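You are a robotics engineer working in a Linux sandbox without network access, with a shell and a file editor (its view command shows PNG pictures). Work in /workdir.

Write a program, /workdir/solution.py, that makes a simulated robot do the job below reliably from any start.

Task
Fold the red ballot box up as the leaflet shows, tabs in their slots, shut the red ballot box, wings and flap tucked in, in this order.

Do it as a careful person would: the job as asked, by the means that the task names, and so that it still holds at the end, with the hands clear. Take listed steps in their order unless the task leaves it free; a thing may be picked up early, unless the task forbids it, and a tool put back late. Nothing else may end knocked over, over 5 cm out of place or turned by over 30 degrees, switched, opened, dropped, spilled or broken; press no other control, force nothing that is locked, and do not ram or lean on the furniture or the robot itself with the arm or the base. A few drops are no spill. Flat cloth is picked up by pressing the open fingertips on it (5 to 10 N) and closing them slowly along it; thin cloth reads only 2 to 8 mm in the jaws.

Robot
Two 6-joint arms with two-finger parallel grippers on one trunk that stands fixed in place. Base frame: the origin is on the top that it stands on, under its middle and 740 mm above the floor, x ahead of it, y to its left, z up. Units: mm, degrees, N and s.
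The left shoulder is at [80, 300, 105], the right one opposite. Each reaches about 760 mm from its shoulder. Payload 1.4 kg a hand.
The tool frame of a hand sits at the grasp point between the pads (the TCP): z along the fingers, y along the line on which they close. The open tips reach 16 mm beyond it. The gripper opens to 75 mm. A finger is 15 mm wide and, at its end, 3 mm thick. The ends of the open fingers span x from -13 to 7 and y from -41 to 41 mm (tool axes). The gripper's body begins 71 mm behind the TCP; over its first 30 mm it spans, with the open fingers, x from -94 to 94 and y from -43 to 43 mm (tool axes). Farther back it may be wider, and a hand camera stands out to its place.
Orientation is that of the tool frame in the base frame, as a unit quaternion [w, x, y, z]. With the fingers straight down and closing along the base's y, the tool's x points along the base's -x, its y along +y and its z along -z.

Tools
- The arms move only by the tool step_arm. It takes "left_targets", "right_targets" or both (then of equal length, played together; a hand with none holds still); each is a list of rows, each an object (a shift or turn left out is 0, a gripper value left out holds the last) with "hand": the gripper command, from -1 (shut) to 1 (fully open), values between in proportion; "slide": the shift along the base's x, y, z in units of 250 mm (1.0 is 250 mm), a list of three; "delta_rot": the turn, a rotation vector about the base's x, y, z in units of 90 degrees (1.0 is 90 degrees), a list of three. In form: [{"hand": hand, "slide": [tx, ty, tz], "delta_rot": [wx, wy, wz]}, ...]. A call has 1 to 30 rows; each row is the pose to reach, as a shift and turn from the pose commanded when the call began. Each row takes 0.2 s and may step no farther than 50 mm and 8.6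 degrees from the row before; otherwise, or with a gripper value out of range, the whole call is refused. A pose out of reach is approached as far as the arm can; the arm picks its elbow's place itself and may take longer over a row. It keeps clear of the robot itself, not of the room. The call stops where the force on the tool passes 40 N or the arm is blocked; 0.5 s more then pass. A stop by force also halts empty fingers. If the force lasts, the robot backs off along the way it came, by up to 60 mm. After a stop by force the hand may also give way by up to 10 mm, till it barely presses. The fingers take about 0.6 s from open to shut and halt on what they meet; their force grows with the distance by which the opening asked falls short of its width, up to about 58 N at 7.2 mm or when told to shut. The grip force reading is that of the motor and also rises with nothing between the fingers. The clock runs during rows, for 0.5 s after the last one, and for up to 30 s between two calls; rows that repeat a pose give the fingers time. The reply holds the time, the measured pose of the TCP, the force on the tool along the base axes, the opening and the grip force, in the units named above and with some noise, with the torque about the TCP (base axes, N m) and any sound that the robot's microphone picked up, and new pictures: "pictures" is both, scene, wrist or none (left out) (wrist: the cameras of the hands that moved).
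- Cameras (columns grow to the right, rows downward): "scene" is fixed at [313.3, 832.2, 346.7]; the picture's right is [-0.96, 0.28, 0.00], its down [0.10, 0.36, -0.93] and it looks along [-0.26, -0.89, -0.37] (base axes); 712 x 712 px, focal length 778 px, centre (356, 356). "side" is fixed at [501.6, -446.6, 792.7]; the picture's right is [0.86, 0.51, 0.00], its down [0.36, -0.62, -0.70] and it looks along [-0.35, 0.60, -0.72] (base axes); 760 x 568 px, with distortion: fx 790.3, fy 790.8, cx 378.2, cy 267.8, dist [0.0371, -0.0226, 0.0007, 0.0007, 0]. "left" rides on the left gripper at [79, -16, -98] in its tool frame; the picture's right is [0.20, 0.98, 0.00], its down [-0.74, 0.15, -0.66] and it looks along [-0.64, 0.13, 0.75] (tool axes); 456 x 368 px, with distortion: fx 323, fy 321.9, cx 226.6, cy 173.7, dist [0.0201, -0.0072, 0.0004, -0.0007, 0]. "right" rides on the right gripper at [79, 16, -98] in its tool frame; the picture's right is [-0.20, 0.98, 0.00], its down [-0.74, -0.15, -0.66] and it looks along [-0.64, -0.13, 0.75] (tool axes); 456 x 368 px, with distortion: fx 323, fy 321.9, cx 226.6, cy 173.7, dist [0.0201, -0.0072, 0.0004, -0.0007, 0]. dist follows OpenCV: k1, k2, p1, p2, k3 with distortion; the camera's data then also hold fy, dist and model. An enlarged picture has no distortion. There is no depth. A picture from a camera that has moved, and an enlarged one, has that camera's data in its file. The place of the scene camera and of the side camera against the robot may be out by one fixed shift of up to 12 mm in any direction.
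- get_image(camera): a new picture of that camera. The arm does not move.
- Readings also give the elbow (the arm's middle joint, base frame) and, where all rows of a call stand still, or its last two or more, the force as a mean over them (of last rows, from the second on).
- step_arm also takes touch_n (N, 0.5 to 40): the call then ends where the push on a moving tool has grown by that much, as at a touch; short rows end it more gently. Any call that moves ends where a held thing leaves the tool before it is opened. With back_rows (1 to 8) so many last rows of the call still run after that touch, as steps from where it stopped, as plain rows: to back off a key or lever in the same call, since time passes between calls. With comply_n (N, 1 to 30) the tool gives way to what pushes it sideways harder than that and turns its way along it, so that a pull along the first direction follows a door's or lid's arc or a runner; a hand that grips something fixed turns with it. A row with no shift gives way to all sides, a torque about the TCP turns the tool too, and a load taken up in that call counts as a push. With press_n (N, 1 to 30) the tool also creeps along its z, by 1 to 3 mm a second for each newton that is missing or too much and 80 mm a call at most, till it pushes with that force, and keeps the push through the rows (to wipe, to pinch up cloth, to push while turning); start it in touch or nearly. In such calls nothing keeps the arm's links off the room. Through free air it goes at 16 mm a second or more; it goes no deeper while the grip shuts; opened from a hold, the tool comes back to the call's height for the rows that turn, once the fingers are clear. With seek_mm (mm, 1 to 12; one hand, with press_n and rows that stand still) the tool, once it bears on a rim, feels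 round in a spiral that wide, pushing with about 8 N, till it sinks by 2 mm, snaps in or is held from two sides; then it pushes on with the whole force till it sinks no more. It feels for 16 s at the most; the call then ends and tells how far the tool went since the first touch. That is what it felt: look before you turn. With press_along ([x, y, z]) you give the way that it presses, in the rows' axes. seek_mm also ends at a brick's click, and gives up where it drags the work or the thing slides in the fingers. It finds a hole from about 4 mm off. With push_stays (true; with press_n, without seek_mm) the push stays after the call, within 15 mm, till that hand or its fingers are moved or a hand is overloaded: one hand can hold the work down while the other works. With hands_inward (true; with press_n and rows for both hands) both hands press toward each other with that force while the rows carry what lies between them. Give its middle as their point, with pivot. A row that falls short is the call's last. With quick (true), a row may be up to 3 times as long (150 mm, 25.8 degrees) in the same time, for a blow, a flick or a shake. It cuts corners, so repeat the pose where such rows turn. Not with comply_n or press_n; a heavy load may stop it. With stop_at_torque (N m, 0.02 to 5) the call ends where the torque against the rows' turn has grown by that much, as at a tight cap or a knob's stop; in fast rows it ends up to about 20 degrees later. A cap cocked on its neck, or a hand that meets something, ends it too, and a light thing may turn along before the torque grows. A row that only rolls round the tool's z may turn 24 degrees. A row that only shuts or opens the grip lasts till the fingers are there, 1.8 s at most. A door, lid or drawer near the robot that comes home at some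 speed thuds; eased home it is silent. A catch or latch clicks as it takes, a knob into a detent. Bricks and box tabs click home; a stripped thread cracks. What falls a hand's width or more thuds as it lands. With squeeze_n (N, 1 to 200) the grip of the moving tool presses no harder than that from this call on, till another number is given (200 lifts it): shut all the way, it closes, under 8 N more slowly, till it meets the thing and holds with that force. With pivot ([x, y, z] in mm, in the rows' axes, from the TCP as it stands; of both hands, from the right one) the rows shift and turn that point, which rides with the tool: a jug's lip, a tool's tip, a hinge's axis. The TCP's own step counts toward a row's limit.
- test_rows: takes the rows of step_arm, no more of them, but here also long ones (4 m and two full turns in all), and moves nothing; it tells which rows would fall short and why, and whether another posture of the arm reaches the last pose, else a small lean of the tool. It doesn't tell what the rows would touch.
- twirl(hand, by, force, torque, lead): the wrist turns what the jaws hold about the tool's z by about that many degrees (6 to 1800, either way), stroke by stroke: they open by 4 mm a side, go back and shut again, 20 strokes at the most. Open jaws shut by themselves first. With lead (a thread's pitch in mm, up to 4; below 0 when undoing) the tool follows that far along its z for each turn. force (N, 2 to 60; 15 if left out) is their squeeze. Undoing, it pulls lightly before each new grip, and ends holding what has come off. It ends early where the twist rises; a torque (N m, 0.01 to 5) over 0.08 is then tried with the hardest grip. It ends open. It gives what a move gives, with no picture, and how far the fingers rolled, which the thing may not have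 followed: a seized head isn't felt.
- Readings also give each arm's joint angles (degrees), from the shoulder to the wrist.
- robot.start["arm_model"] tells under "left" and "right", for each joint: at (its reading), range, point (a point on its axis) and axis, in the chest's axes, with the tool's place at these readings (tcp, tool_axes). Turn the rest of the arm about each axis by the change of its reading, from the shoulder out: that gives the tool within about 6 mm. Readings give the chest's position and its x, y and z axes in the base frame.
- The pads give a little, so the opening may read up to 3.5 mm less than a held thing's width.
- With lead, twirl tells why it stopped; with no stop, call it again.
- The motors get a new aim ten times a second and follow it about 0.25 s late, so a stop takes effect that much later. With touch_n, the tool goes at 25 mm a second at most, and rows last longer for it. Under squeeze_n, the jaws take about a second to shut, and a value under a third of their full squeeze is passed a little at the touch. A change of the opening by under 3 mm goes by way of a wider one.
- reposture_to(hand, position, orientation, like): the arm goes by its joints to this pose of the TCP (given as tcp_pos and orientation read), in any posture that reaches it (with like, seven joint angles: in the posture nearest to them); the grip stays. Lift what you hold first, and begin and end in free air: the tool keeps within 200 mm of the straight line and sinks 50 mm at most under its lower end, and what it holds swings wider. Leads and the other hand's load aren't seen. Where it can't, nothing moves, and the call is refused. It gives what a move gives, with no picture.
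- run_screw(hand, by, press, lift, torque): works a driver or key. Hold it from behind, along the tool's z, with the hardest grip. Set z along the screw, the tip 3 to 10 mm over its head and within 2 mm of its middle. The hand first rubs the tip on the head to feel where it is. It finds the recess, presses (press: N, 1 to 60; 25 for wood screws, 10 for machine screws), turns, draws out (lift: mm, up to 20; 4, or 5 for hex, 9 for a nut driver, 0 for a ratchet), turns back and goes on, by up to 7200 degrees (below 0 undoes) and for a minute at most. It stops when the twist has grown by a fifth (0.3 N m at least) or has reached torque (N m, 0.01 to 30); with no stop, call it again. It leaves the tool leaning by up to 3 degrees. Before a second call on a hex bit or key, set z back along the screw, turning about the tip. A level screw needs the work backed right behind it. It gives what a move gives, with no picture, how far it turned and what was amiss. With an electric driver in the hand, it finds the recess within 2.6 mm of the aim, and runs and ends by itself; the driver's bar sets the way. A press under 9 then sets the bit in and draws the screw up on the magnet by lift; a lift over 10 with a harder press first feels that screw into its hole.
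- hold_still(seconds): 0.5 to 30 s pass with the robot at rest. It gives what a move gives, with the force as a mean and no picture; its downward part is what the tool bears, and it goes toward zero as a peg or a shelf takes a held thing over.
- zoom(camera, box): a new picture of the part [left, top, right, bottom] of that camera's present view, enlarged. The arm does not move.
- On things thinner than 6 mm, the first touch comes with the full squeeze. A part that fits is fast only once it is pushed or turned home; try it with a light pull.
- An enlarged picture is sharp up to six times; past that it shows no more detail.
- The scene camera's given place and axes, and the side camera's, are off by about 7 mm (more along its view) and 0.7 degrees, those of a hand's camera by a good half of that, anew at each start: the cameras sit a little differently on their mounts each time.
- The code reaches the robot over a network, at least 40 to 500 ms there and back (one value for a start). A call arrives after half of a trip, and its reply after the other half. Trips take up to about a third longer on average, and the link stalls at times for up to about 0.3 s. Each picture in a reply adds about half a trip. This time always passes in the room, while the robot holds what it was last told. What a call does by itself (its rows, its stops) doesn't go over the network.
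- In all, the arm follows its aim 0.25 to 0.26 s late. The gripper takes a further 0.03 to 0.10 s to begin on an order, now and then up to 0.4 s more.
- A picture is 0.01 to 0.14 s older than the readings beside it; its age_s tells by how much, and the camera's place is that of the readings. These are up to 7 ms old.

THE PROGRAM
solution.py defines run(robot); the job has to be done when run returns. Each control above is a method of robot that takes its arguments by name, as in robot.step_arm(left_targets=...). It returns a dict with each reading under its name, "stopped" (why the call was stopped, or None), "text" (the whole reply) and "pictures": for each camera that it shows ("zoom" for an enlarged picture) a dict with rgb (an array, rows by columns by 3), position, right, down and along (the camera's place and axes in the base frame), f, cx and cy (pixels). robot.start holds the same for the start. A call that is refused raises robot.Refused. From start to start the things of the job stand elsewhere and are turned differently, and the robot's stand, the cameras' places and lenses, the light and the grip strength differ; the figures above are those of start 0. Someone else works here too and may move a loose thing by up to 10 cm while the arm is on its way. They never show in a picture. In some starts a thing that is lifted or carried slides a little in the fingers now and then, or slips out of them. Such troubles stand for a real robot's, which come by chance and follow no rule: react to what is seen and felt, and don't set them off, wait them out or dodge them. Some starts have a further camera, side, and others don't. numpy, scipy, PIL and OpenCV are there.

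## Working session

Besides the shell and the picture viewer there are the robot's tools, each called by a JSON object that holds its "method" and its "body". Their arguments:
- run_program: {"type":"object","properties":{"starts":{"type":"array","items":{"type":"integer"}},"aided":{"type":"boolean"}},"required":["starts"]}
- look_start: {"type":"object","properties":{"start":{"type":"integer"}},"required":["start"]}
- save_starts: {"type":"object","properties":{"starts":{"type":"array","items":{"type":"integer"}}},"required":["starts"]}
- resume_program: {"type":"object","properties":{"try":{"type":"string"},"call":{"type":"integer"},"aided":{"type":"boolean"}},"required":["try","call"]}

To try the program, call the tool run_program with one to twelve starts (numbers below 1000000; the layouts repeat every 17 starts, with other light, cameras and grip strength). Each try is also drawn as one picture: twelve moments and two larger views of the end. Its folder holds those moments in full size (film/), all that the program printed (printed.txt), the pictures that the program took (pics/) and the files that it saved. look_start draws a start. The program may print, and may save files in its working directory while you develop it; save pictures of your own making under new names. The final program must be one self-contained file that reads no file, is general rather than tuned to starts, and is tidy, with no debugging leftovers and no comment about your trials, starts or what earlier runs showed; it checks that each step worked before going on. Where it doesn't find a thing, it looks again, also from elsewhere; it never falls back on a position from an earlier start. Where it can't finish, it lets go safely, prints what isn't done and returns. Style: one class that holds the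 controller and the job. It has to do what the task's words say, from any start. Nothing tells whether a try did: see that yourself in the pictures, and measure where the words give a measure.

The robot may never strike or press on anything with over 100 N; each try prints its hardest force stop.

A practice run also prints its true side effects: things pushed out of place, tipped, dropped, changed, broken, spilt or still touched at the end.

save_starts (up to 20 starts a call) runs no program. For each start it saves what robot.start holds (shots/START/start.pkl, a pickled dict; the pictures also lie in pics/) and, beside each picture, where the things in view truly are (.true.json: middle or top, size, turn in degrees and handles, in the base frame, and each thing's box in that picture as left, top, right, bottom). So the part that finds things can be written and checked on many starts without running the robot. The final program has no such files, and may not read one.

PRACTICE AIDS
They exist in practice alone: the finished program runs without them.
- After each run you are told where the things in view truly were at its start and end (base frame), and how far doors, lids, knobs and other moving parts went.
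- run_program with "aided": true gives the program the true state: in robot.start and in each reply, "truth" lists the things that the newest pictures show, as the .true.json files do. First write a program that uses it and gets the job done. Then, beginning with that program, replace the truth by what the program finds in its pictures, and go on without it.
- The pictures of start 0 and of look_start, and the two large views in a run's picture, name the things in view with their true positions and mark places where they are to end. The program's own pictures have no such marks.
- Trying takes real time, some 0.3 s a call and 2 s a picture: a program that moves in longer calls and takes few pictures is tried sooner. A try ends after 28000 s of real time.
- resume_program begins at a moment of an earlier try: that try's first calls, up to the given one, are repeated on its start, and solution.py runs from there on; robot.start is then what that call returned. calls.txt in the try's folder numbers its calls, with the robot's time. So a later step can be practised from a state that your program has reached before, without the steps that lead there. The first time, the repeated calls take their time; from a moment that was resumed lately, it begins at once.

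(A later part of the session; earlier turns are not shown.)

{"method": "run_program", "body": {"starts": [0,3,10,14,9], "aided": true}}

```text
start 0: the program ran to its end; ended at 977 s after 556 calls; force stops 0; side effects: none; picture: runs/057_start0/film.png
truly, at the start (base frame, mm): red ballot box middle [216.0, 196.0, 2.0], turned 118.0 degrees; red ballot box front wall middle [293.0, 237.0, 2.0], turned to 0.0 degrees (shut 90.0, open 0.0); red ballot box right front ear middle [236.0, 342.0, 2.0], turned to -0.0 degrees (shut 90.0, open 0.0); red ballot box left front ear middle [349.0, 131.0, 2.0], turned to -0.0 degrees (shut 90.0, open 0.0); red ballot box right outer wall middle [154.0, 310.0, 2.0], turned to -0.0 degrees (shut 90.0, open 0.0); red ballot box left outer wall middle [277.0, 81.0, 2.0], turned to -0.0 degrees (shut 90.0, open 0.0); red ballot box right wall top middle [138.0, 341.0, 2.0], turned to 0.0 degrees (shut 90.0, open 0.0); red ballot box left wall top middle [293.0, 50.0, 2.0], turned to 0.0 degrees (shut 90.0, open 0.0); red ballot box right inner wall middle [122.0, 371.0, 2.0], turned to 0.0 degrees (shut 90.0, open 0.0); red ballot box left inner wall middle [310.0, 20.0, 2.0], turned to 0.0 degrees (shut 90.0, open 0.0); red ballot box back wall middle [138.0, 154.0, 2.0], turned to -0.0 degrees (shut 90.0, open 0.0); red ballot box right back ear middle [83.0, 260.0, 2.0], turned to -0.0 degrees (shut 90.0, open 0.0); red ballot box left back ear middle [196.0, 49.0, 2.0], turned to 0.0 degrees (shut 90.0, open 0.0); red ballot box lid middle [61.0, 113.0, 2.0], turned to -0.0 degrees (shut 90.0, open 0.0); red ballot box right lid wing middle [10.0, 210.0, 2.0], turned to 0.0 degrees (shut 90.0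, open 0.0); red ballot box left lid wing middle [114.0, 16.0, 2.0], turned to 0.0 degrees (shut 90.0, open 0.0)
truly, at the end (base frame, mm): red ballot box middle [239.0, -1.0, 2.0], turned -88.0 degrees; red ballot box left wall top middle [236.0, 94.0, 64.0], turned to 94.9 degrees (shut 90.0, open 0.0); red ballot box right wall top middle [242.0, -96.0, 65.0], turned to 78.0 degrees (shut 90.0, open 0.0); red ballot box left lid wing middle [238.0, 86.0, 39.0], turned to 88.3 degrees (shut 90.0, open 0.0); red ballot box left outer wall middle [236.0, 97.0, 33.0], turned to 89.6 degrees (shut 90.0, open 0.0); red ballot box left inner wall middle [236.0, 90.0, 33.0], turned to 85.1 degrees (shut 90.0, open 0.0); red ballot box left front ear middle [205.0, 93.0, 32.0], turned to 89.5 degrees (shut 90.0, open 0.0); red ballot box right lid wing middle [244.0, -89.0, 39.0], turned to 89.1 degrees (shut 90.0, open 0.0); red ballot box left back ear middle [267.0, 95.0, 32.0], turned to 89.5 degrees (shut 90.0, open 0.0); red ballot box right outer wall middle [242.0, -100.0, 33.0], turned to 89.7 degrees (shut 90.0, open 0.0); red ballot box right inner wall middle [242.0, -93.0, 35.0], turned to 101.3 degrees (shut 90.0, open 0.0); red ballot box right front ear middle [211.0, -97.0, 32.0], turned to 89.5 degrees (shut 90.0, open 0.0); red ballot box right back ear middle [273.0, -95.0, 32.0], turned to 89.5 degrees (shut 90.0, open 0.0); red ballot box lid middle [240.0, -1.0, 62.0], turned to 92.3 degrees (shut 90.0, open 0.0); red ballot box front wall middle [183.0, -3.0, 33.0], turned to 90.1 degrees (shut 90.0, open 0.0); red ballot box tuck flap middle [186.0, -3.0, 32.0], turned to 87.3 degrees (shut 90.0, open 0.0)
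truly, parts that move: red ballot box front wall turns from 90 (shut) to 0 (open) degrees: 0 at the start, 0 to 131.5 on the way, 90.1 at the end; red ballot box right front ear turns from 90 (shut) to 0 (open) degrees: -0 at the start, -0 to 161 on the way, 89.5 at the end; red ballot box left front ear turns from 90 (shut) to 0 (open) degrees: -0 at the start, -0.3 to 166.6 on the way, 89.5 at the end; red ballot box right outer wall turns from 90 (shut) to 0 (open) degrees: -0 at the start, -0.1 to 90.4 on the way, 89.7 at the end; red ballot box left outer wall turns from 90 (shut) to 0 (open) degrees: -0 at the start, -0.1 to 90.4 on the way, 89.6 at the end; red ballot box right wall top turns from 90 (shut) to 0 (open) degrees: 0 at the start, 0 to 80.4 on the way, 78 at the end; red ballot box left wall top turns from 90 (shut) to 0 (open) degrees: 0 at the start, 0 to 95 on the way, 94.9 at the end; red ballot box right inner wall turns from 90 (shut) to 0 (open) degrees: 0 at the start, 0 to 110.7 on the way, 101.3 at the end
DONE n 556 t 975.5 real 1033

start 3: the program ran to its end; ended at 855 s after 404 calls; force stops 0; side effects: none; picture: runs/057_start3/film.png
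truly, at the start (base frame, mm): red ballot box middle [138.0, 46.0, 2.0], turned 86.0 degrees; red ballot box right front ear middle [233.0, 159.0, 2.0], turned to -0.0 degrees (shut 90.0, open 0.0); red ballot box right inner wall middle [152.0, 244.0, 2.0], turned to 0.0 degrees (shut 90.0, open 0.0); red ballot box right wall top middle [150.0, 210.0, 2.0], turned to 0.0 degrees (shut 90.0, open 0.0); red ballot box right outer wall middle [147.0, 175.0, 2.0], turned to -0.0 degrees (shut 90.0, open 0.0); red ballot box left front ear middle [216.0, -80.0, 2.0], turned to -0.0 degrees (shut 90.0, open 0.0); red ballot box front wall middle [226.0, 40.0, 2.0], turned to 0.0 degrees (shut 90.0, open 0.0); red ballot box left inner wall middle [124.0, -153.0, 2.0], turned to 0.0 degrees (shut 90.0, open 0.0); red ballot box left wall top middle [127.0, -119.0, 2.0], turned to 0.0 degrees (shut 90.0, open 0.0); red ballot box left outer wall middle [129.0, -84.0, 2.0], turned to -0.0 degrees (shut 90.0, open 0.0); red ballot box right back ear middle [60.0, 171.0, 2.0], turned to -0.0 degrees (shut 90.0, open 0.0); red ballot box left back ear middle [43.0, -68.0, 2.0], turned to 0.0 degrees (shut 90.0, open 0.0); red ballot box back wall middle [50.0, 52.0, 2.0], turned to -0.0 degrees (shut 90.0, open 0.0)
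truly, at the end (base frame, mm): red ballot box middle [229.0, -9.0, 2.0], turned -104.0 degrees; red ballot box front wall middle [169.0, 6.0, 32.0], turned to 78.7 degrees (shut 90.0, open 0.0); red ballot box right front ear middle [139.0, -110.0, 31.0], turned to -1.1 degrees (shut 90.0, open 0.0); red ballot box left front ear middle [198.0, 123.0, 31.0], turned to -1.0 degrees (shut 90.0, open 0.0); red ballot box back wall middle [292.0, -25.0, 32.0], turned to 74.3 degrees (shut 90.0, open 0.0); red ballot box lid middle [316.0, -32.0, 115.0], turned to -1.4 degrees (shut 90.0, open 0.0); red ballot box right outer wall middle [197.0, -135.0, 2.0], turned to 0.4 degrees (shut 90.0, open 0.0); red ballot box left outer wall middle [261.0, 117.0, 2.0], turned to 0.1 degrees (shut 90.0, open 0.0); red ballot box right back ear middle [264.0, -142.0, 30.0], turned to -3.4 degrees (shut 90.0, open 0.0); red ballot box left back ear middle [323.0, 91.0, 30.0], turned to -3.4 degrees (shut 90.0, open 0.0); red ballot box right lid wing middle [289.0, -138.0, 115.0], turned to -1.1 degrees (shut 90.0, open 0.0); red ballot box left lid wing middle [343.0, 75.0, 115.0], turned to 1.0 degrees (shut 90.0, open 0.0); red ballot box right wall top middle [188.0, -169.0, 2.0], turned to 0.7 degrees (shut 90.0, open 0.0); red ballot box left wall top middle [270.0, 151.0, 2.0], turned to 0.4 degrees (shut 90.0, open 0.0); red ballot box tuck flap middle [340.0, -37.0, 194.0], turned to 0.5 degrees (shut 90.0, open 0.0); red ballot box right inner wall middle [180.0, -202.0, 3.0], turned to -0.1 degrees (shut 90.0, open 0.0)
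truly, parts that move: red ballot box right front ear turns from 90 (shut) to 0 (open) degrees: -0 at the start, -4.2 to 0.1 on the way, -1.1 at the end; red ballot box right inner wall turns from 90 (shut) to 0 (open) degrees: 0 at the start, -0.1 to 0 on the way, -0.1 at the end; red ballot box right wall top turns from 90 (shut) to 0 (open) degrees: 0 at the start, 0 to 1.2 on the way, 0.7 at the end; red ballot box right outer wall turns from 90 (shut) to 0 (open) degrees: -0 at the start, -0.1 to 1.9 on the way, 0.4 at the end; red ballot box left front ear turns from 90 (shut) to 0 (open) degrees: -0 at the start, -4.2 to -0 on the way, -1 at the end; red ballot box front wall turns from 90 (shut) to 0 (open) degrees: 0 at the start, 0 to 136.8 on the way, 78.7 at the end; red ballot box left inner wall turns from 90 (shut) to 0 (open) degrees: 0 at the start, -0.1 to 0 on the way, -0.1 at the end; red ballot box left wall top turns from 90 (shut) to 0 (open) degrees: 0 at the start, 0 to 0.5 on the way, 0.4 at the end
UNFINISHED a pose was out of reach n 404 t 854.8 real 736

start 10: the program ran to its end; ended at 662 s after 320 calls; force stops 1, the hardest at 40 N; side effects: ballot box front is still touched; picture: runs/057_start10/film.png
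truly, at the start (base frame, mm): red ballot box middle [173.0, -49.0, 2.0], turned 54.0 degrees; red ballot box right inner wall middle [292.0, 111.0, 2.0], turned to 0.0 degrees (shut 90.0, open 0.0); red ballot box left front ear middle [172.0, -197.0, 2.0], turned to -0.0 degrees (shut 90.0, open 0.0); red ballot box front wall middle [244.0, -102.0, 2.0], turned to 0.0 degrees (shut 90.0, open 0.0); red ballot box right wall top middle [271.0, 83.0, 2.0], turned to 0.0 degrees (shut 90.0, open 0.0); red ballot box right outer wall middle [251.0, 55.0, 2.0], turned to -0.0 degrees (shut 90.0, open 0.0); red ballot box right back ear middle [175.0, 99.0, 2.0], turned to -0.0 degrees (shut 90.0, open 0.0); red ballot box left outer wall middle [96.0, -154.0, 2.0], turned to -0.0 degrees (shut 90.0, open 0.0); red ballot box right lid wing middle [98.0, 143.0, 2.0], turned to 0.0 degrees (shut 90.0, open 0.0); red ballot box left wall top middle [76.0, -182.0, 2.0], turned to 0.0 degrees (shut 90.0, open 0.0); red ballot box left inner wall middle [55.0, -210.0, 2.0], turned to 0.0 degrees (shut 90.0, open 0.0); red ballot box back wall middle [103.0, 3.0, 2.0], turned to -0.0 degrees (shut 90.0, open 0.0); red ballot box left back ear middle [33.0, -94.0, 2.0], turned to 0.0 degrees (shut 90.0, open 0.0)
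truly, at the end (base frame, mm): red ballot box middle [244.0, -6.0, 2.0], turned -105.0 degrees; red ballot box front wall middle [189.0, 9.0, 33.0], turned to 90.3 degrees (shut 90.0, open 0.0); red ballot box right front ear middle [158.0, -106.0, 32.0], turned to -0.2 degrees (shut 90.0, open 0.0); red ballot box right outer wall middle [210.0, -131.0, 2.0], turned to 0.6 degrees (shut 90.0, open 0.0); red ballot box back wall middle [303.0, -22.0, 33.0], turned to 82.0 degrees (shut 90.0, open 0.0); red ballot box right wall top middle [201.0, -165.0, 2.0], turned to 1.1 degrees (shut 90.0, open 0.0); red ballot box right back ear middle [274.0, -138.0, 31.0], turned to -7.8 degrees (shut 90.0, open 0.0); red ballot box left front ear middle [238.0, 93.0, 32.0], turned to 92.3 degrees (shut 90.0, open 0.0); red ballot box right inner wall middle [192.0, -198.0, 3.0], turned to 0.1 degrees (shut 90.0, open 0.0); red ballot box lid middle [318.0, -26.0, 118.0], turned to -4.3 degrees (shut 90.0, open 0.0); red ballot box right lid wing middle [290.0, -132.0, 118.0], turned to -1.0 degrees (shut 90.0, open 0.0); red ballot box left back ear middle [303.0, 75.0, 35.0], turned to 93.7 degrees (shut 90.0, open 0.0); red ballot box left inner wall middle [289.0, 161.0, 70.0], turned to 1.2 degrees (shut 90.0, open 0.0); red ballot box left lid wing middle [347.0, 81.0, 118.0], turned to 1.5 degrees (shut 90.0, open 0.0); red ballot box left outer wall middle [276.0, 112.0, 23.0], turned to 42.1 degrees (shut 90.0, open 0.0); red ballot box left wall top middle [283.0, 137.0, 46.0], turned to 1.2 degrees (shut 90.0, open 0.0)
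truly, parts that move: red ballot box right inner wall turns from 90 (shut) to 0 (open) degrees: 0 at the start, -0.2 to 0.2 on the way, 0.1 at the end; red ballot box left front ear turns from 90 (shut) to 0 (open) degrees: -0 at the start, -0.2 to 164.9 on the way, 92.3 at the end; red ballot box front wall turns from 90 (shut) to 0 (open) degrees: 0 at the start, 0 to 134.1 on the way, 90.3 at the end; red ballot box right wall top turns from 90 (shut) to 0 (open) degrees: 0 at the start, 0 to 3.8 on the way, 1.1 at the end; red ballot box right outer wall turns from 90 (shut) to 0 (open) degrees: -0 at the start, -0.1 to 2.7 on the way, 0.6 at the end; red ballot box right back ear turns from 90 (shut) to 0 (open) degrees: -0 at the start, -27.9 to 0.8 on the way, -7.8 at the end; red ballot box left outer wall turns from 90 (shut) to 0 (open) degrees: -0 at the start, -0.1 to 85.9 on the way, 42.1 at the end; red ballot box right lid wing turns from 90 (shut) to 0 (open) degrees: 0 at the start, -6.1 to 0.5 on the way, -1 at the end
UNFINISHED the back wall is not upright n 320 t 659.8 real 610

start 14: the program ran to its end; ended at 1014 s after 549 calls; force stops 0; side effects: none; picture: runs/057_start14/film.png
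truly, at the start (base frame, mm): red ballot box middle [164.0, 55.0, 2.0], turned 109.0 degrees; red ballot box right front ear middle [207.0, 197.0, 2.0], turned to -0.0 degrees (shut 90.0, open 0.0); red ballot box left inner wall middle [229.0, -133.0, 2.0], turned to 0.0 degrees (shut 90.0, open 0.0); red ballot box front wall middle [247.0, 84.0, 2.0], turned to 0.0 degrees (shut 90.0, open 0.0); red ballot box left wall top middle [218.0, -101.0, 2.0], turned to 0.0 degrees (shut 90.0, open 0.0); red ballot box left front ear middle [285.0, -30.0, 2.0], turned to -0.0 degrees (shut 90.0, open 0.0); red ballot box left outer wall middle [206.0, -68.0, 2.0], turned to -0.0 degrees (shut 90.0, open 0.0); red ballot box right wall top middle [110.0, 211.0, 2.0], turned to 0.0 degrees (shut 90.0, open 0.0); red ballot box right outer wall middle [122.0, 178.0, 2.0], turned to -0.0 degrees (shut 90.0, open 0.0); red ballot box right inner wall middle [99.0, 243.0, 2.0], turned to 0.0 degrees (shut 90.0, open 0.0); red ballot box left back ear middle [121.0, -87.0, 2.0], turned to 0.0 degrees (shut 90.0, open 0.0); red ballot box right back ear middle [43.0, 140.0, 2.0], turned to -0.0 degrees (shut 90.0, open 0.0); red ballot box left lid wing middle [35.0, -106.0, 2.0], turned to 0.0 degrees (shut 90.0, open 0.0); red ballot box back wall middle [81.0, 26.0, 2.0], turned to -0.0 degrees (shut 90.0, open 0.0)
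truly, at the end (base frame, mm): red ballot box middle [227.0, 0.0, 2.0], turned -90.0 degrees; red ballot box left wall top middle [227.0, 95.0, 64.0], turned to 94.7 degrees (shut 90.0, open 0.0); red ballot box right wall top middle [227.0, -95.0, 65.0], turned to 81.9 degrees (shut 90.0, open 0.0); red ballot box left lid wing middle [229.0, 88.0, 39.0], turned to 88.2 degrees (shut 90.0, open 0.0); red ballot box left outer wall middle [227.0, 99.0, 33.0], turned to 89.6 degrees (shut 90.0, open 0.0); red ballot box right lid wing middle [229.0, -87.0, 39.0], turned to 89.1 degrees (shut 90.0, open 0.0); red ballot box left front ear middle [195.0, 95.0, 32.0], turned to 89.5 degrees (shut 90.0, open 0.0); red ballot box left inner wall middle [227.0, 92.0, 33.0], turned to 85.4 degrees (shut 90.0, open 0.0); red ballot box right outer wall middle [227.0, -98.0, 33.0], turned to 89.6 degrees (shut 90.0, open 0.0); red ballot box right inner wall middle [227.0, -91.0, 35.0], turned to 97.4 degrees (shut 90.0, open 0.0); red ballot box right front ear middle [195.0, -95.0, 32.0], turned to 89.5 degrees (shut 90.0, open 0.0); red ballot box left back ear middle [258.0, 95.0, 32.0], turned to 89.5 degrees (shut 90.0, open 0.0); red ballot box right back ear middle [258.0, -95.0, 32.0], turned to 89.5 degrees (shut 90.0, open 0.0); red ballot box lid middle [228.0, 0.0, 62.0], turned to 92.3 degrees (shut 90.0, open 0.0); red ballot box front wall middle [170.0, 0.0, 33.0], turned to 89.6 degrees (shut 90.0, open 0.0); red ballot box tuck flap middle [174.0, 0.0, 32.0], turned to 87.2 degrees (shut 90.0, open 0.0)
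truly, parts that move: red ballot box right front ear turns from 90 (shut) to 0 (open) degrees: -0 at the start, -0.2 to 172 on the way, 89.5 at the end; red ballot box left inner wall turns from 90 (shut) to 0 (open) degrees: 0 at the start, 0 to 110.5 on the way, 85.4 at the end; red ballot box front wall turns from 90 (shut) to 0 (open) degrees: 0 at the start, 0 to 133.4 on the way, 89.6 at the end; red ballot box left wall top turns from 90 (shut) to 0 (open) degrees: 0 at the start, 0 to 98.8 on the way, 94.7 at the end; red ballot box left front ear turns from 90 (shut) to 0 (open) degrees: -0 at the start, -0.8 to 167.5 on the way, 89.5 at the end; red ballot box left outer wall turns from 90 (shut) to 0 (open) degrees: -0 at the start, -0.1 to 90.5 on the way, 89.6 at the end; red ballot box right wall top turns from 90 (shut) to 0 (open) degrees: 0 at the start, 0 to 99.1 on the way, 81.9 at the end; red ballot box right outer wall turns from 90 (shut) to 0 (open) degrees: -0 at the start, -0.1 to 90.4 on the way, 89.6 at the end
DONE n 549 t 1012.3 real 1023

start 9: the program ran to its end; ended at 557 s after 313 calls; force stops 2, the hardest at 40 N; side effects: none; picture: runs/057_start9/film.png
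truly, at the start (base frame, mm): red ballot box middle [214.0, 124.0, 2.0], turned 72.0 degrees; red ballot box right front ear middle [333.0, 212.0, 2.0], turned to -0.0 degrees (shut 90.0, open 0.0); red ballot box right inner wall middle [275.0, 314.0, 2.0], turned to 0.0 degrees (shut 90.0, open 0.0); red ballot box right wall top middle [264.0, 281.0, 2.0], turned to 0.0 degrees (shut 90.0, open 0.0); red ballot box right outer wall middle [254.0, 248.0, 2.0], turned to -0.0 degrees (shut 90.0, open 0.0); red ballot box front wall middle [298.0, 97.0, 2.0], turned to 0.0 degrees (shut 90.0, open 0.0); red ballot box right back ear middle [168.0, 265.0, 2.0], turned to -0.0 degrees (shut 90.0, open 0.0); red ballot box back wall middle [130.0, 151.0, 2.0], turned to -0.0 degrees (shut 90.0, open 0.0); red ballot box left front ear middle [260.0, -16.0, 2.0], turned to -0.0 degrees (shut 90.0, open 0.0); red ballot box right lid wing middle [81.0, 283.0, 2.0], turned to 0.0 degrees (shut 90.0, open 0.0); red ballot box left inner wall middle [153.0, -65.0, 2.0], turned to 0.0 degrees (shut 90.0, open 0.0); red ballot box left wall top middle [164.0, -33.0, 2.0], turned to 0.0 degrees (shut 90.0, open 0.0); red ballot box lid middle [47.0, 178.0, 2.0], turned to -0.0 degrees (shut 90.0, open 0.0); red ballot box left outer wall middle [174.0, 0.0, 2.0], turned to -0.0 degrees (shut 90.0, open 0.0); red ballot box left back ear middle [95.0, 36.0, 2.0], turned to 0.0 degrees (shut 90.0, open 0.0)
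truly, at the end (base frame, mm): red ballot box middle [241.0, -7.0, 2.0], turned -105.0 degrees; red ballot box right lid wing middle [286.0, -133.0, 118.0], turned to -1.0 degrees (shut 90.0, open 0.0); red ballot box tuck flap middle [332.0, -31.0, 198.0], turned to 0.5 degrees (shut 90.0, open 0.0); red ballot box left lid wing middle [343.0, 80.0, 118.0], turned to 1.4 degrees (shut 90.0, open 0.0); red ballot box left wall top middle [266.0, 85.0, 66.0], turned to 71.1 degrees (shut 90.0, open 0.0); red ballot box lid middle [315.0, -27.0, 118.0], turned to -5.2 degrees (shut 90.0, open 0.0); red ballot box left front ear middle [236.0, 93.0, 32.0], turned to 89.5 degrees (shut 90.0, open 0.0); red ballot box right back ear middle [272.0, -139.0, 31.0], turned to -9.5 degrees (shut 90.0, open 0.0); red ballot box left inner wall middle [265.0, 82.0, 36.0], turned to 108.0 degrees (shut 90.0, open 0.0); red ballot box left outer wall middle [267.0, 88.0, 33.0], turned to 89.9 degrees (shut 90.0, open 0.0); red ballot box right front ear middle [155.0, -108.0, 32.0], turned to -0.9 degrees (shut 90.0, open 0.0); red ballot box left back ear middle [300.0, 76.0, 35.0], turned to 89.5 degrees (shut 90.0, open 0.0); red ballot box right wall top middle [198.0, -166.0, 2.0], turned to 1.1 degrees (shut 90.0, open 0.0); red ballot box right outer wall middle [207.0, -132.0, 2.0], turned to 0.5 degrees (shut 90.0, open 0.0); red ballot box right inner wall middle [189.0, -199.0, 3.0], turned to 0.2 degrees (shut 90.0, open 0.0); red ballot box front wall middle [187.0, 8.0, 33.0], turned to 90.3 degrees (shut 90.0, open 0.0)
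truly, parts that move: red ballot box right front ear turns from 90 (shut) to 0 (open) degrees: -0 at the start, -1.2 to 0.1 on the way, -0.9 at the end; red ballot box right inner wall turns from 90 (shut) to 0 (open) degrees: 0 at the start, -0.5 to 0.2 on the way, 0.2 at the end; red ballot box right wall top turns from 90 (shut) to 0 (open) degrees: 0 at the start, -0.1 to 3.8 on the way, 1.1 at the end; red ballot box right outer wall turns from 90 (shut) to 0 (open) degrees: -0 at the start, -0.1 to 2.7 on the way, 0.5 at the end; red ballot box front wall turns from 90 (shut) to 0 (open) degrees: 0 at the start, 0 to 134.9 on the way, 90.3 at the end; red ballot box right back ear turns from 90 (shut) to 0 (open) degrees: -0 at the start, -28.8 to 1.6 on the way, -9.5 at the end; red ballot box back wall turns from 90 (shut) to 0 (open) degrees: -0 at the start, -0.5 to 147.4 on the way, 82.6 at the end; red ballot box left front ear turns from 90 (shut) to 0 (open) degrees: -0 at the start, -1.2 to 166.8 on the way, 89.5 at the end
UNFINISHED the tabs are not in their slots n 313 t 556.8 real 556
```

```bash
cd /workdir; grep -v "^ lack" runs/057_start3/log.txt | cut -c1-210 | sed -n 3,45p
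```

```text
[144.3  46.9   0.   86.2] {'left': array([10.2,  3.1, -0.3,  0.1, -1.3,  0.1, -0.9,  0. ,  0.6,  0.4, -2. ,  2.7, -6.8, -1.9, -0.7, -0.3, -0.1, -0.5]), 'right': array([-6.6,  0.9, -0.3, -0.2, -0.9, -0. , -0.2, 
gauge [6.5 0.3 0. ] 0.25170076056414814
STEP the front wall is not raised ['front'] t 102.0 real 92
look#67  [138,46,2] 86/0 
STEP the blank does not lie at the table's edge () t 134.0 real 117
look#83  [189,44,2] 73/0 
STEP the blank does not lie at the table's edge () t 173.1 real 154
look#100  [207,40,2] 68/0 
STEP the blank does not lie at the table's edge () t 219.2 real 196
look#115  [211,39,2] 66/0 
STEP the blank does not lie at the table's edge () t 251.2 real 222
look#130  [211,39,2] 67/0 
STEP the blank does not lie at the table's edge () t 283.0 real 249
look#145  [212,38,2] 66/0 
Trouble: the blank does not lie at the table's edge.
look#149  [212,38,2] 66/0 
STEP the front wall is not raised ['front'] t 314.6 real 279
STEP the blank does not lie at the table's edge () t 314.6 real 279
look#164  [212,38,2] 66/0 
STEP the blank does not lie at the table's edge () t 347.8 real 306
look#179  [212,38,2] 66/0 
STEP the blank does not lie at the table's edge () t 379.5 real 332
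look#194  [212,38,2] 66/0 
STEP the blank does not lie at the table's edge () t 411.2 real 357
look#209  [212,38,2] 66/0 
STEP the blank does not lie at the table's edge () t 443.2 real 382
look#224  [212,38,2] 66/0 
Trouble: the blank does not lie at the table's edge.
look#228  [212,38,2] 66/0 
STEP the front wall is not raised ['front'] t 474.8 real 411
STEP the blank does not lie at the table's edge () t 474.8 real 411
look#243  [212,38,2] 66/0 
STEP the blank does not lie at the table's edge () t 508.3 real 437
look#258  [212,38,2] 66/0 
STEP the blank does not lie at the table's edge () t 540.0 real 463
look#275  [212,38,2] 66/0 
STEP the blank does not lie at the table's edge () t 584.1 real 499
look#290  [212,38,2] 66/0 
STEP the blank does not lie at the table's edge () t 616.0 real 524
look#307  [213,38,2] 66/0 
look#334  [213,38,2] 66/0 F=79
STEP the back wall is not raised ['back', 'front'] t 710.7 real 599
look#349 R[1,-57,27]f[-1,-1,6]g2 [199,-92,2] -14/0 
```

View /workdir/runs/057_start14/film.png

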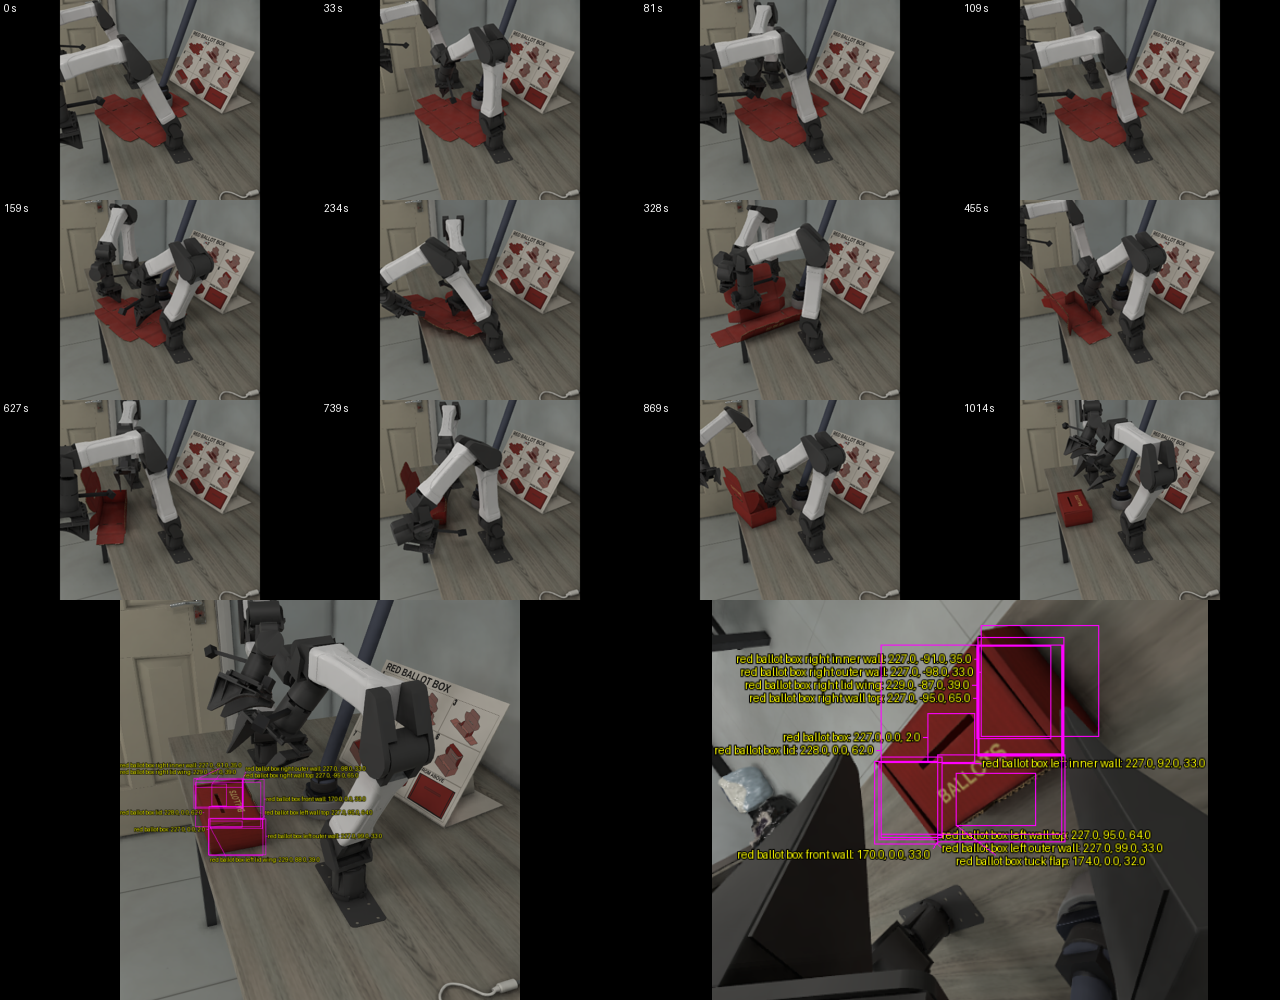

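```bash
cd /workdir; sed -n '/#349/,$p' runs/057_start3/log.txt | cut -c1-230 | head -40; echo ======; sed -n '/STEP the back wall is not raised/,$p' runs/057_start10/log.txt | cut -c1-200 | head -90
```

```text
look#349 R[1,-57,27]f[-1,-1,6]g2 [199,-92,2] -14/0 
 plan left [117,73,52,16,22,22] z [34,-70,-63] x [-94,-25,-23] q [54,17,133,-3,72,52] 0.5s
 lack[-1,-1,-2]off[0,0,0]#352 L[53,306,5]f[0,0,0]g0 [189,-88,13] -14/4 F=85
 lack[-2,-3,3]off[-1,-1,-2]#353 L[54,277,0]f[1,2,-0]g0 [186,-97,12] -14/5 F=86 B=2 L=2
 lack[-0,-1,2]off[-2,-3,0]#354 L[52,275,1]f[1,2,-1]g0 [185,-98,12] -14/5 F=87 B=2 L=2
 lack[-1,-5,5]off[0,0,0]#361 L[53,267,56]f[-1,3,-2]g0 [190,-102,2] -14/0 F=79 B=8 L=8 P=2
 lack[-6,0,-1]off[-1,-4,4]#362 L[58,227,124]f[-0,1,-1]g0 [190,-102,2] -14/0 F=78 B=18 L=22 P=6
 lack[3,3,1]off[-6,-4,3]#363 L[49,172,169]f[-0,2,-2]g0 [190,-102,2] -14/0 F=78 B=35 L=25 P=5
 lack[5,0,-4]off[-4,-1,4]#364 L[47,116,198]f[-1,2,-1]g0 [190,-102,2] -14/0 F=78 B=53 L=25 P=5
 lack[2,1,-4]off[1,-1,1]#365 L[50,53,199]f[-1,2,0]g0 [190,-102,2] -14/0 F=78 B=71 L=25 P=4
 lack[-5,5,-13]off[3,0,-2]#366 L[57,26,156]f[-0,1,2]g0 [190,-102,2] -14/0 F=78 B=86 L=21
 lack[-2,6,-6]off[-1,4,-12]#367 L[54,30,94]f[1,1,2]g0 [190,-102,2] -14/0 F=78 B=96 L=17
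 lack[-3,16,-25]off[0,0,0]#369 L[55,29,75]f[1,1,3]g0 [190,-102,2] -13/0 F=62 B=104 L=14
 lack[-0,3,-10]off[-3,10,-10]#370 L[52,31,55]f[1,2,4]g0 [190,-102,2] -13/0 F=62 B=110 L=10
 lack[1,-2,3]off[-3,12,-17]#371 L[51,26,36]f[0,2,4]g0 [190,-102,2] -13/0 F=62 B=124 L=11
 lack[1,-3,1]off[-2,10,-15]#372 L[51,21,32]f[-1,7,10]g0 [190,-102,2] -13/0 F=62 B=134 L=-3 w+=-6
 lack[1,-2,-4]off[-2,8,-14]#373 L[51,16,31]f[-2,11,20]g0 [190,-102,2] -13/0 F=62 B=140 L=-12 be+=-9 w+=-6 be-=-9
 lack[1,-1,-2]off[-1,6,-18]#374 L[51,15,29]f[-2,12,20]g0 [190,-102,2] -14/0 F=62 B=142 L=-16 be+=-15 w+=-6 be-=-15
 lack[1,-1,-0]off[-0,5,-19]#375 L[51,15,27]f[-2,13,21]g0 [190,-102,2] -14/0 F=62 B=143 L=-17 be+=-16 w+=-6 be-=-16
look#385  [190,-102,2] -13/0 F=62 B=78 be+=-3 be-=-3
STEP the front ear is not folded in ['front ear-'] t 816.3 real 701
 lack[-1,0,-3]off[0,0,0]#387 R[1,-75,27]f[-1,1,1]g44 [190,-102,2] -13/0 
 lack[-1,0,0]off[-1,0,-2]#388 R[1,-75,24]f[0,-0,0]g44 [190,-102,2] -13/0 
 lack[-3,-0,-3]off[0,0,0]#392 R[3,-56,27]f[-0,-0,0]g2 [229,-10,3] -104/2 F=88 B=74 be+=-3 be-=-3
 lack[-2,0,-0]off[-3,-0,-2]#393 R[2,-57,24]f[2,0,-1]g2 [229,-10,2] -104/0 B=74 be+=-3 be-=-3
look#400 R[-2,-55,25]f[-0,-0,4]g2 [229,-9,2] -104/0 
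TEXT 402 ['right hand out of reach, approached as far as the arm can: row 3 (row 3: the arm would meet the other arm; short by 14.0 mm and 0.0 degrees)']
Trouble: a pose was out of reach.
LIMIT 404 right [68,24,71,89,90,-10]
TEXT 404 ['right hand out of reach, approached as far as the arm can: row 1 (row 1: the arm would meet the other arm; short by 15.0 mm and 1.0 degrees)']
UNFINISHED a pose was out of reach
======
STEP the back wall is not raised ['back', 'front'] t 264.5 real 219
 lack[-1,1,-4]off[0,0,0]#124 R[1,-70,28]f[-2,1,-0]g44 [261,-30,2] 59/0 
 lack[-1,1,-1]off[-0,1,-3]#125 R[1,-69,25]f[-0,-1,0]g44 [261,-30,2] 59/0 
 lack[-3,-6,-3]off[0,0,0]#128 R[3,-51,27]f[1,2,2]g2 [213,-90,2] -14/1 
 lack[-3,-4,-2]off[-3,-5,-2]#129 R[3,-52,26]f[0,2,3]g2 [212,-91,2] -15/0 F=88
 lack[-1,-2,-2]off[-5,-8,-4]#130 R[1,-54,26]f[2,2,5]g2 [211,-92,2] -15/0 
look#136 R[-3,-57,26]f[-1,-0,5]g2 [212,-93,2] -15/0 
 lack[-1,-1,-3]off[0,0,0]#139 L[53,306,5]f[-1,0,1]g0 [205,-89,24] -15/9 o-=3 t-=5
TEXT 140 ['stops so far: 1, the hardest at 40 N', 'stopped in row 3 (left hand): the force on the tool passed its limit at 40 N (the readings are from after the stop); the commanded pose is now the me
Trouble: stopped in row 3 (left hand): the force on the tool passed its limit at 40 N (the readings are from after the stop); the commanded pose is now the measured one.
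TEXT 141 ['stops so far: 1, the hardest at 40 N']
TEXT 142 ['stops so far: 1, the hardest at 40 N']
TEXT 143 ['stops so far: 1, the hardest at 40 N']
TEXT 144 ['stops so far: 1, the hardest at 40 N']
TEXT 145 ['stops so far: 1, the hardest at 40 N']
TEXT 146 ['stops so far: 1, the hardest at 40 N']
TEXT 147 ['stops so far: 1, the hardest at 40 N']
TEXT 148 ['stops so far: 1, the hardest at 40 N']
look#152  [204,-87,2] -15/0 F=72
STEP the back wall is not raised ['back', 'front'] t 320.7 real 269
TEXT 153 ['stops so far: 1, the hardest at 40 N']
TEXT 154 ['stops so far: 1, the hardest at 40 N']
 lack[-1,-0,-3]off[0,0,0]#154 R[1,-68,27]f[-1,0,1]g44 [204,-87,2] -15/0 
TEXT 155 ['stops so far: 1, the hardest at 40 N']
 lack[-1,0,-0]off[-1,-0,-2]#155 R[1,-69,24]f[0,1,1]g44 [204,-87,2] -15/0 
TEXT 156 ['stops so far: 1, the hardest at 40 N']
TEXT 157 ['stops so far: 1, the hardest at 40 N']
TEXT 158 ['stops so far: 1, the hardest at 40 N']
 lack[0,-3,-1]off[0,0,0]#158 R[-0,-54,25]f[-0,1,1]g2 [207,-92,3] -15/1 
TEXT 159 ['stops so far: 1, the hardest at 40 N']
 lack[-0,-1,0]off[0,-2,-1]#159 R[0,-56,24]f[1,2,1]g2 [206,-94,2] -15/1 
TEXT 160 ['stops so far: 1, the hardest at 40 N']
look#164 R[-0,-57,23]f[-0,-0,4]g2 [207,-94,2] -15/0 
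TEXT 165 ['stops so far: 1, the hardest at 40 N']
TEXT 166 ['stops so far: 1, the hardest at 40 N']
TEXT 167 ['stops so far: 1, the hardest at 40 N']
 lack[-1,-1,-2]off[0,0,0]#167 L[53,306,5]f[1,0,-0]g0 [197,-88,27] -15/10 o-=3 t-=5 i-=2
TEXT 168 ['stops so far: 1, the hardest at 40 N']
 lack[-4,-3,-1]off[-1,-1,-1]#168 L[56,277,4]f[1,2,1]g0 [197,-88,27] -15/10 o-=3 t-=5 i-=2?
TEXT 169 ['stops so far: 1, the hardest at 40 N']
 lack[-3,-2,-1]off[-4,-3,-2]#169 L[55,277,4]f[-1,2,2]g0 [197,-88,27] -15/10 
TEXT 170 ['stops so far: 1, the hardest at 40 N']
TEXT 171 ['stops so far: 1, the hardest at 40 N']
TEXT 172 ['stops so far: 1, the hardest at 40 N']
TEXT 173 ['stops so far: 1, the hardest at 40 N']
TEXT 174 ['stops so far: 1, the hardest at 40 N']
TEXT 175 ['stops so far: 1, the hardest at 40 N']
TEXT 176 ['stops so far: 1, the hardest at 40 N']
 lack[-2,-5,3]off[0,0,0]#176 L[54,267,59]f[-0,2,-1]g0 [202,-97,2] -15/0 F=72 B=10 L=8 P=2 i-=2?
TEXT 177 ['stops so far: 1, the hardest at 40 N']
 lack[-3,0,-1]off[-2,-4,2]#177 L[55,227,124]f[0,3,-1]g0 [202,-97,2] -15/0 F=72 B=21 L=20 P=6 i-=2?
TEXT 178 ['stops so far: 1, the hardest at 40 N']
 lack[2,2,3]off[-4,-4,2]#178 L[50,173,167]f[0,2,-2]g0 [202,-97,2] -15/0 F=72 B=39 L=21 P=5 i-=2?
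TEXT 179 ['stops so far: 1, the hardest at 40 N']
 lack[6,1,-2]off[-3,-3,4]#179 L[46,115,196]f[-1,2,-1]g0 [202,-97,2] -15/0 F=72 B=58 L=20 P=4 i-=2?
TEXT 180 ['stops so far: 1, the hardest at 40 N']
 lack[3,-0,-2]off[2,-2,2]#180 L[49,54,197]f[-1,0,0]g0 [202,-97,2] -15/0 F=72 B=76 L=20 P=4 i-=2?
TEXT 181 ['stops so far: 1, the hardest at 40 N']
 lack[-5,5,-15]off[4,-2,0]#181 L[57,26,158]f[-0,2,2]g0 [202,-97,2] -15/0 F=72 B=91 L=16 i-=2?
TEXT 182 ['stops so far: 1, the hardest at 40 N']
 lack[-2,7,-8]off[0,2,-9]#182 L[54,29,96]f[0,2,2]g0 [202,-97,2] -15/0 F=72 B=101 L=13 i-=2?
TEXT 183 ['stops so far: 1, the hardest at 40 N']
TEXT 184 ['stops so far: 1, the hardest at 40 N']
 lack[-2,15,-23]off[0,0,0]#184 L[54,30,73]f[0,1,2]g0 [202,-96,2] -15/0 F=58 B=109 L=11 i-=2?
TEXT 185 ['stops so far: 1, the hardest at 40 N']
 lack[-0,4,-11]off[-1,10,-10]#185 L[52,30,56]f[0,1,2]g0 [202,-96,2] -15/0 F=57 B=116 L=8 i-=2?
TEXT 186 ['stops so far: 1, the hardest at 40 N']
 lack[-0,-4,2]off[-2,13,-18]#186 L[52,28,37]f[-1,1,5]g0 [202,-96,2] -15/0 F=57 B=129 L=7 i-=2?
TEXT 187 ['stops so far: 1, the hardest at 40 N']
 lack[-1,-4,-2]off[-2,9,-17]#187 L[53,22,34]f[-1,6,11]g0 [202,-96,2] -15/0 F=57 B=138 L=-5 be+=-5 w+=-6 be-=-5 i-=2?
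TEXT 188 ['stops so far: 1, the hardest at 40 N']
 lack[0,-3,-4]off[-2,6,-18]#188 L[52,17,31]f[-2,12,21]g0 [202,-96,2] -15/0 F=57 B=143 L=-15 be+=-18 w+=-6 be-=-18 i-=2?
TEXT 189 ['stops so far: 1, the hardest at 40 N']
 lack[0,-2,-1]off[-2,4,-21]#189 L[52,16,28]f[-3,13,22]g0 [202,-97,2] -15/0 F=57 B=146 L=-19 be+=-24 w+=-6 be-=-24 i-=2?
TEXT 190 ['stops so far: 1, the hardest at 40 N']
 lack[0,-2,0]off[-2,2,-22]#190 L[52,16,27]f[-3,16,22]g0 [202,-97,2] -15/0 F=57 B=147 L=-21 be+=-28 w+=-6 be-=-28 i-=2?
TEXT 191 ['stops so far: 1, the hardest at 40 N']
TEXT 192 ['stops so far: 1, the hardest at 40 N']
TEXT 193 ['stops so far: 1, the hardest at 40 N']
TEXT 194 ['stops so far: 1, the hardest at 40 N']
TEXT 195 ['stops so far: 1, the hardest at 40 N']
TEXT 196 ['stops so far: 1, the hardest at 40 N']
look#200  [202,-96,2] -15/0 F=58 B=81 L=-7 be+=-11 be-=-11 i-=2?
STEP the front ear is not folded in ['front ear-'] t 414.9 real 351
TEXT 201 ['stops so far: 1, the hardest at 40 N']
TEXT 202 ['stops so far: 1, the hardest at 40 N']
 lack[-1,-1,-3]off[0,0,0]#202 R[1,-76,27]f[-0,-2,1]g44 [202,-96,2] -15/0 F=58 B=81 L=-7 be+=-11 be-=-11
TEXT 203 ['stops so far: 1, the hardest at 40 N']
 lack[-0,-0,0]off[-1,-1,-2]#203 R[0,-78,24]f[0,-1,0]g44 [202,-96,2] -15/0 
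TEXT 204 ['stops so far: 1, the hardest at 40 N']
```

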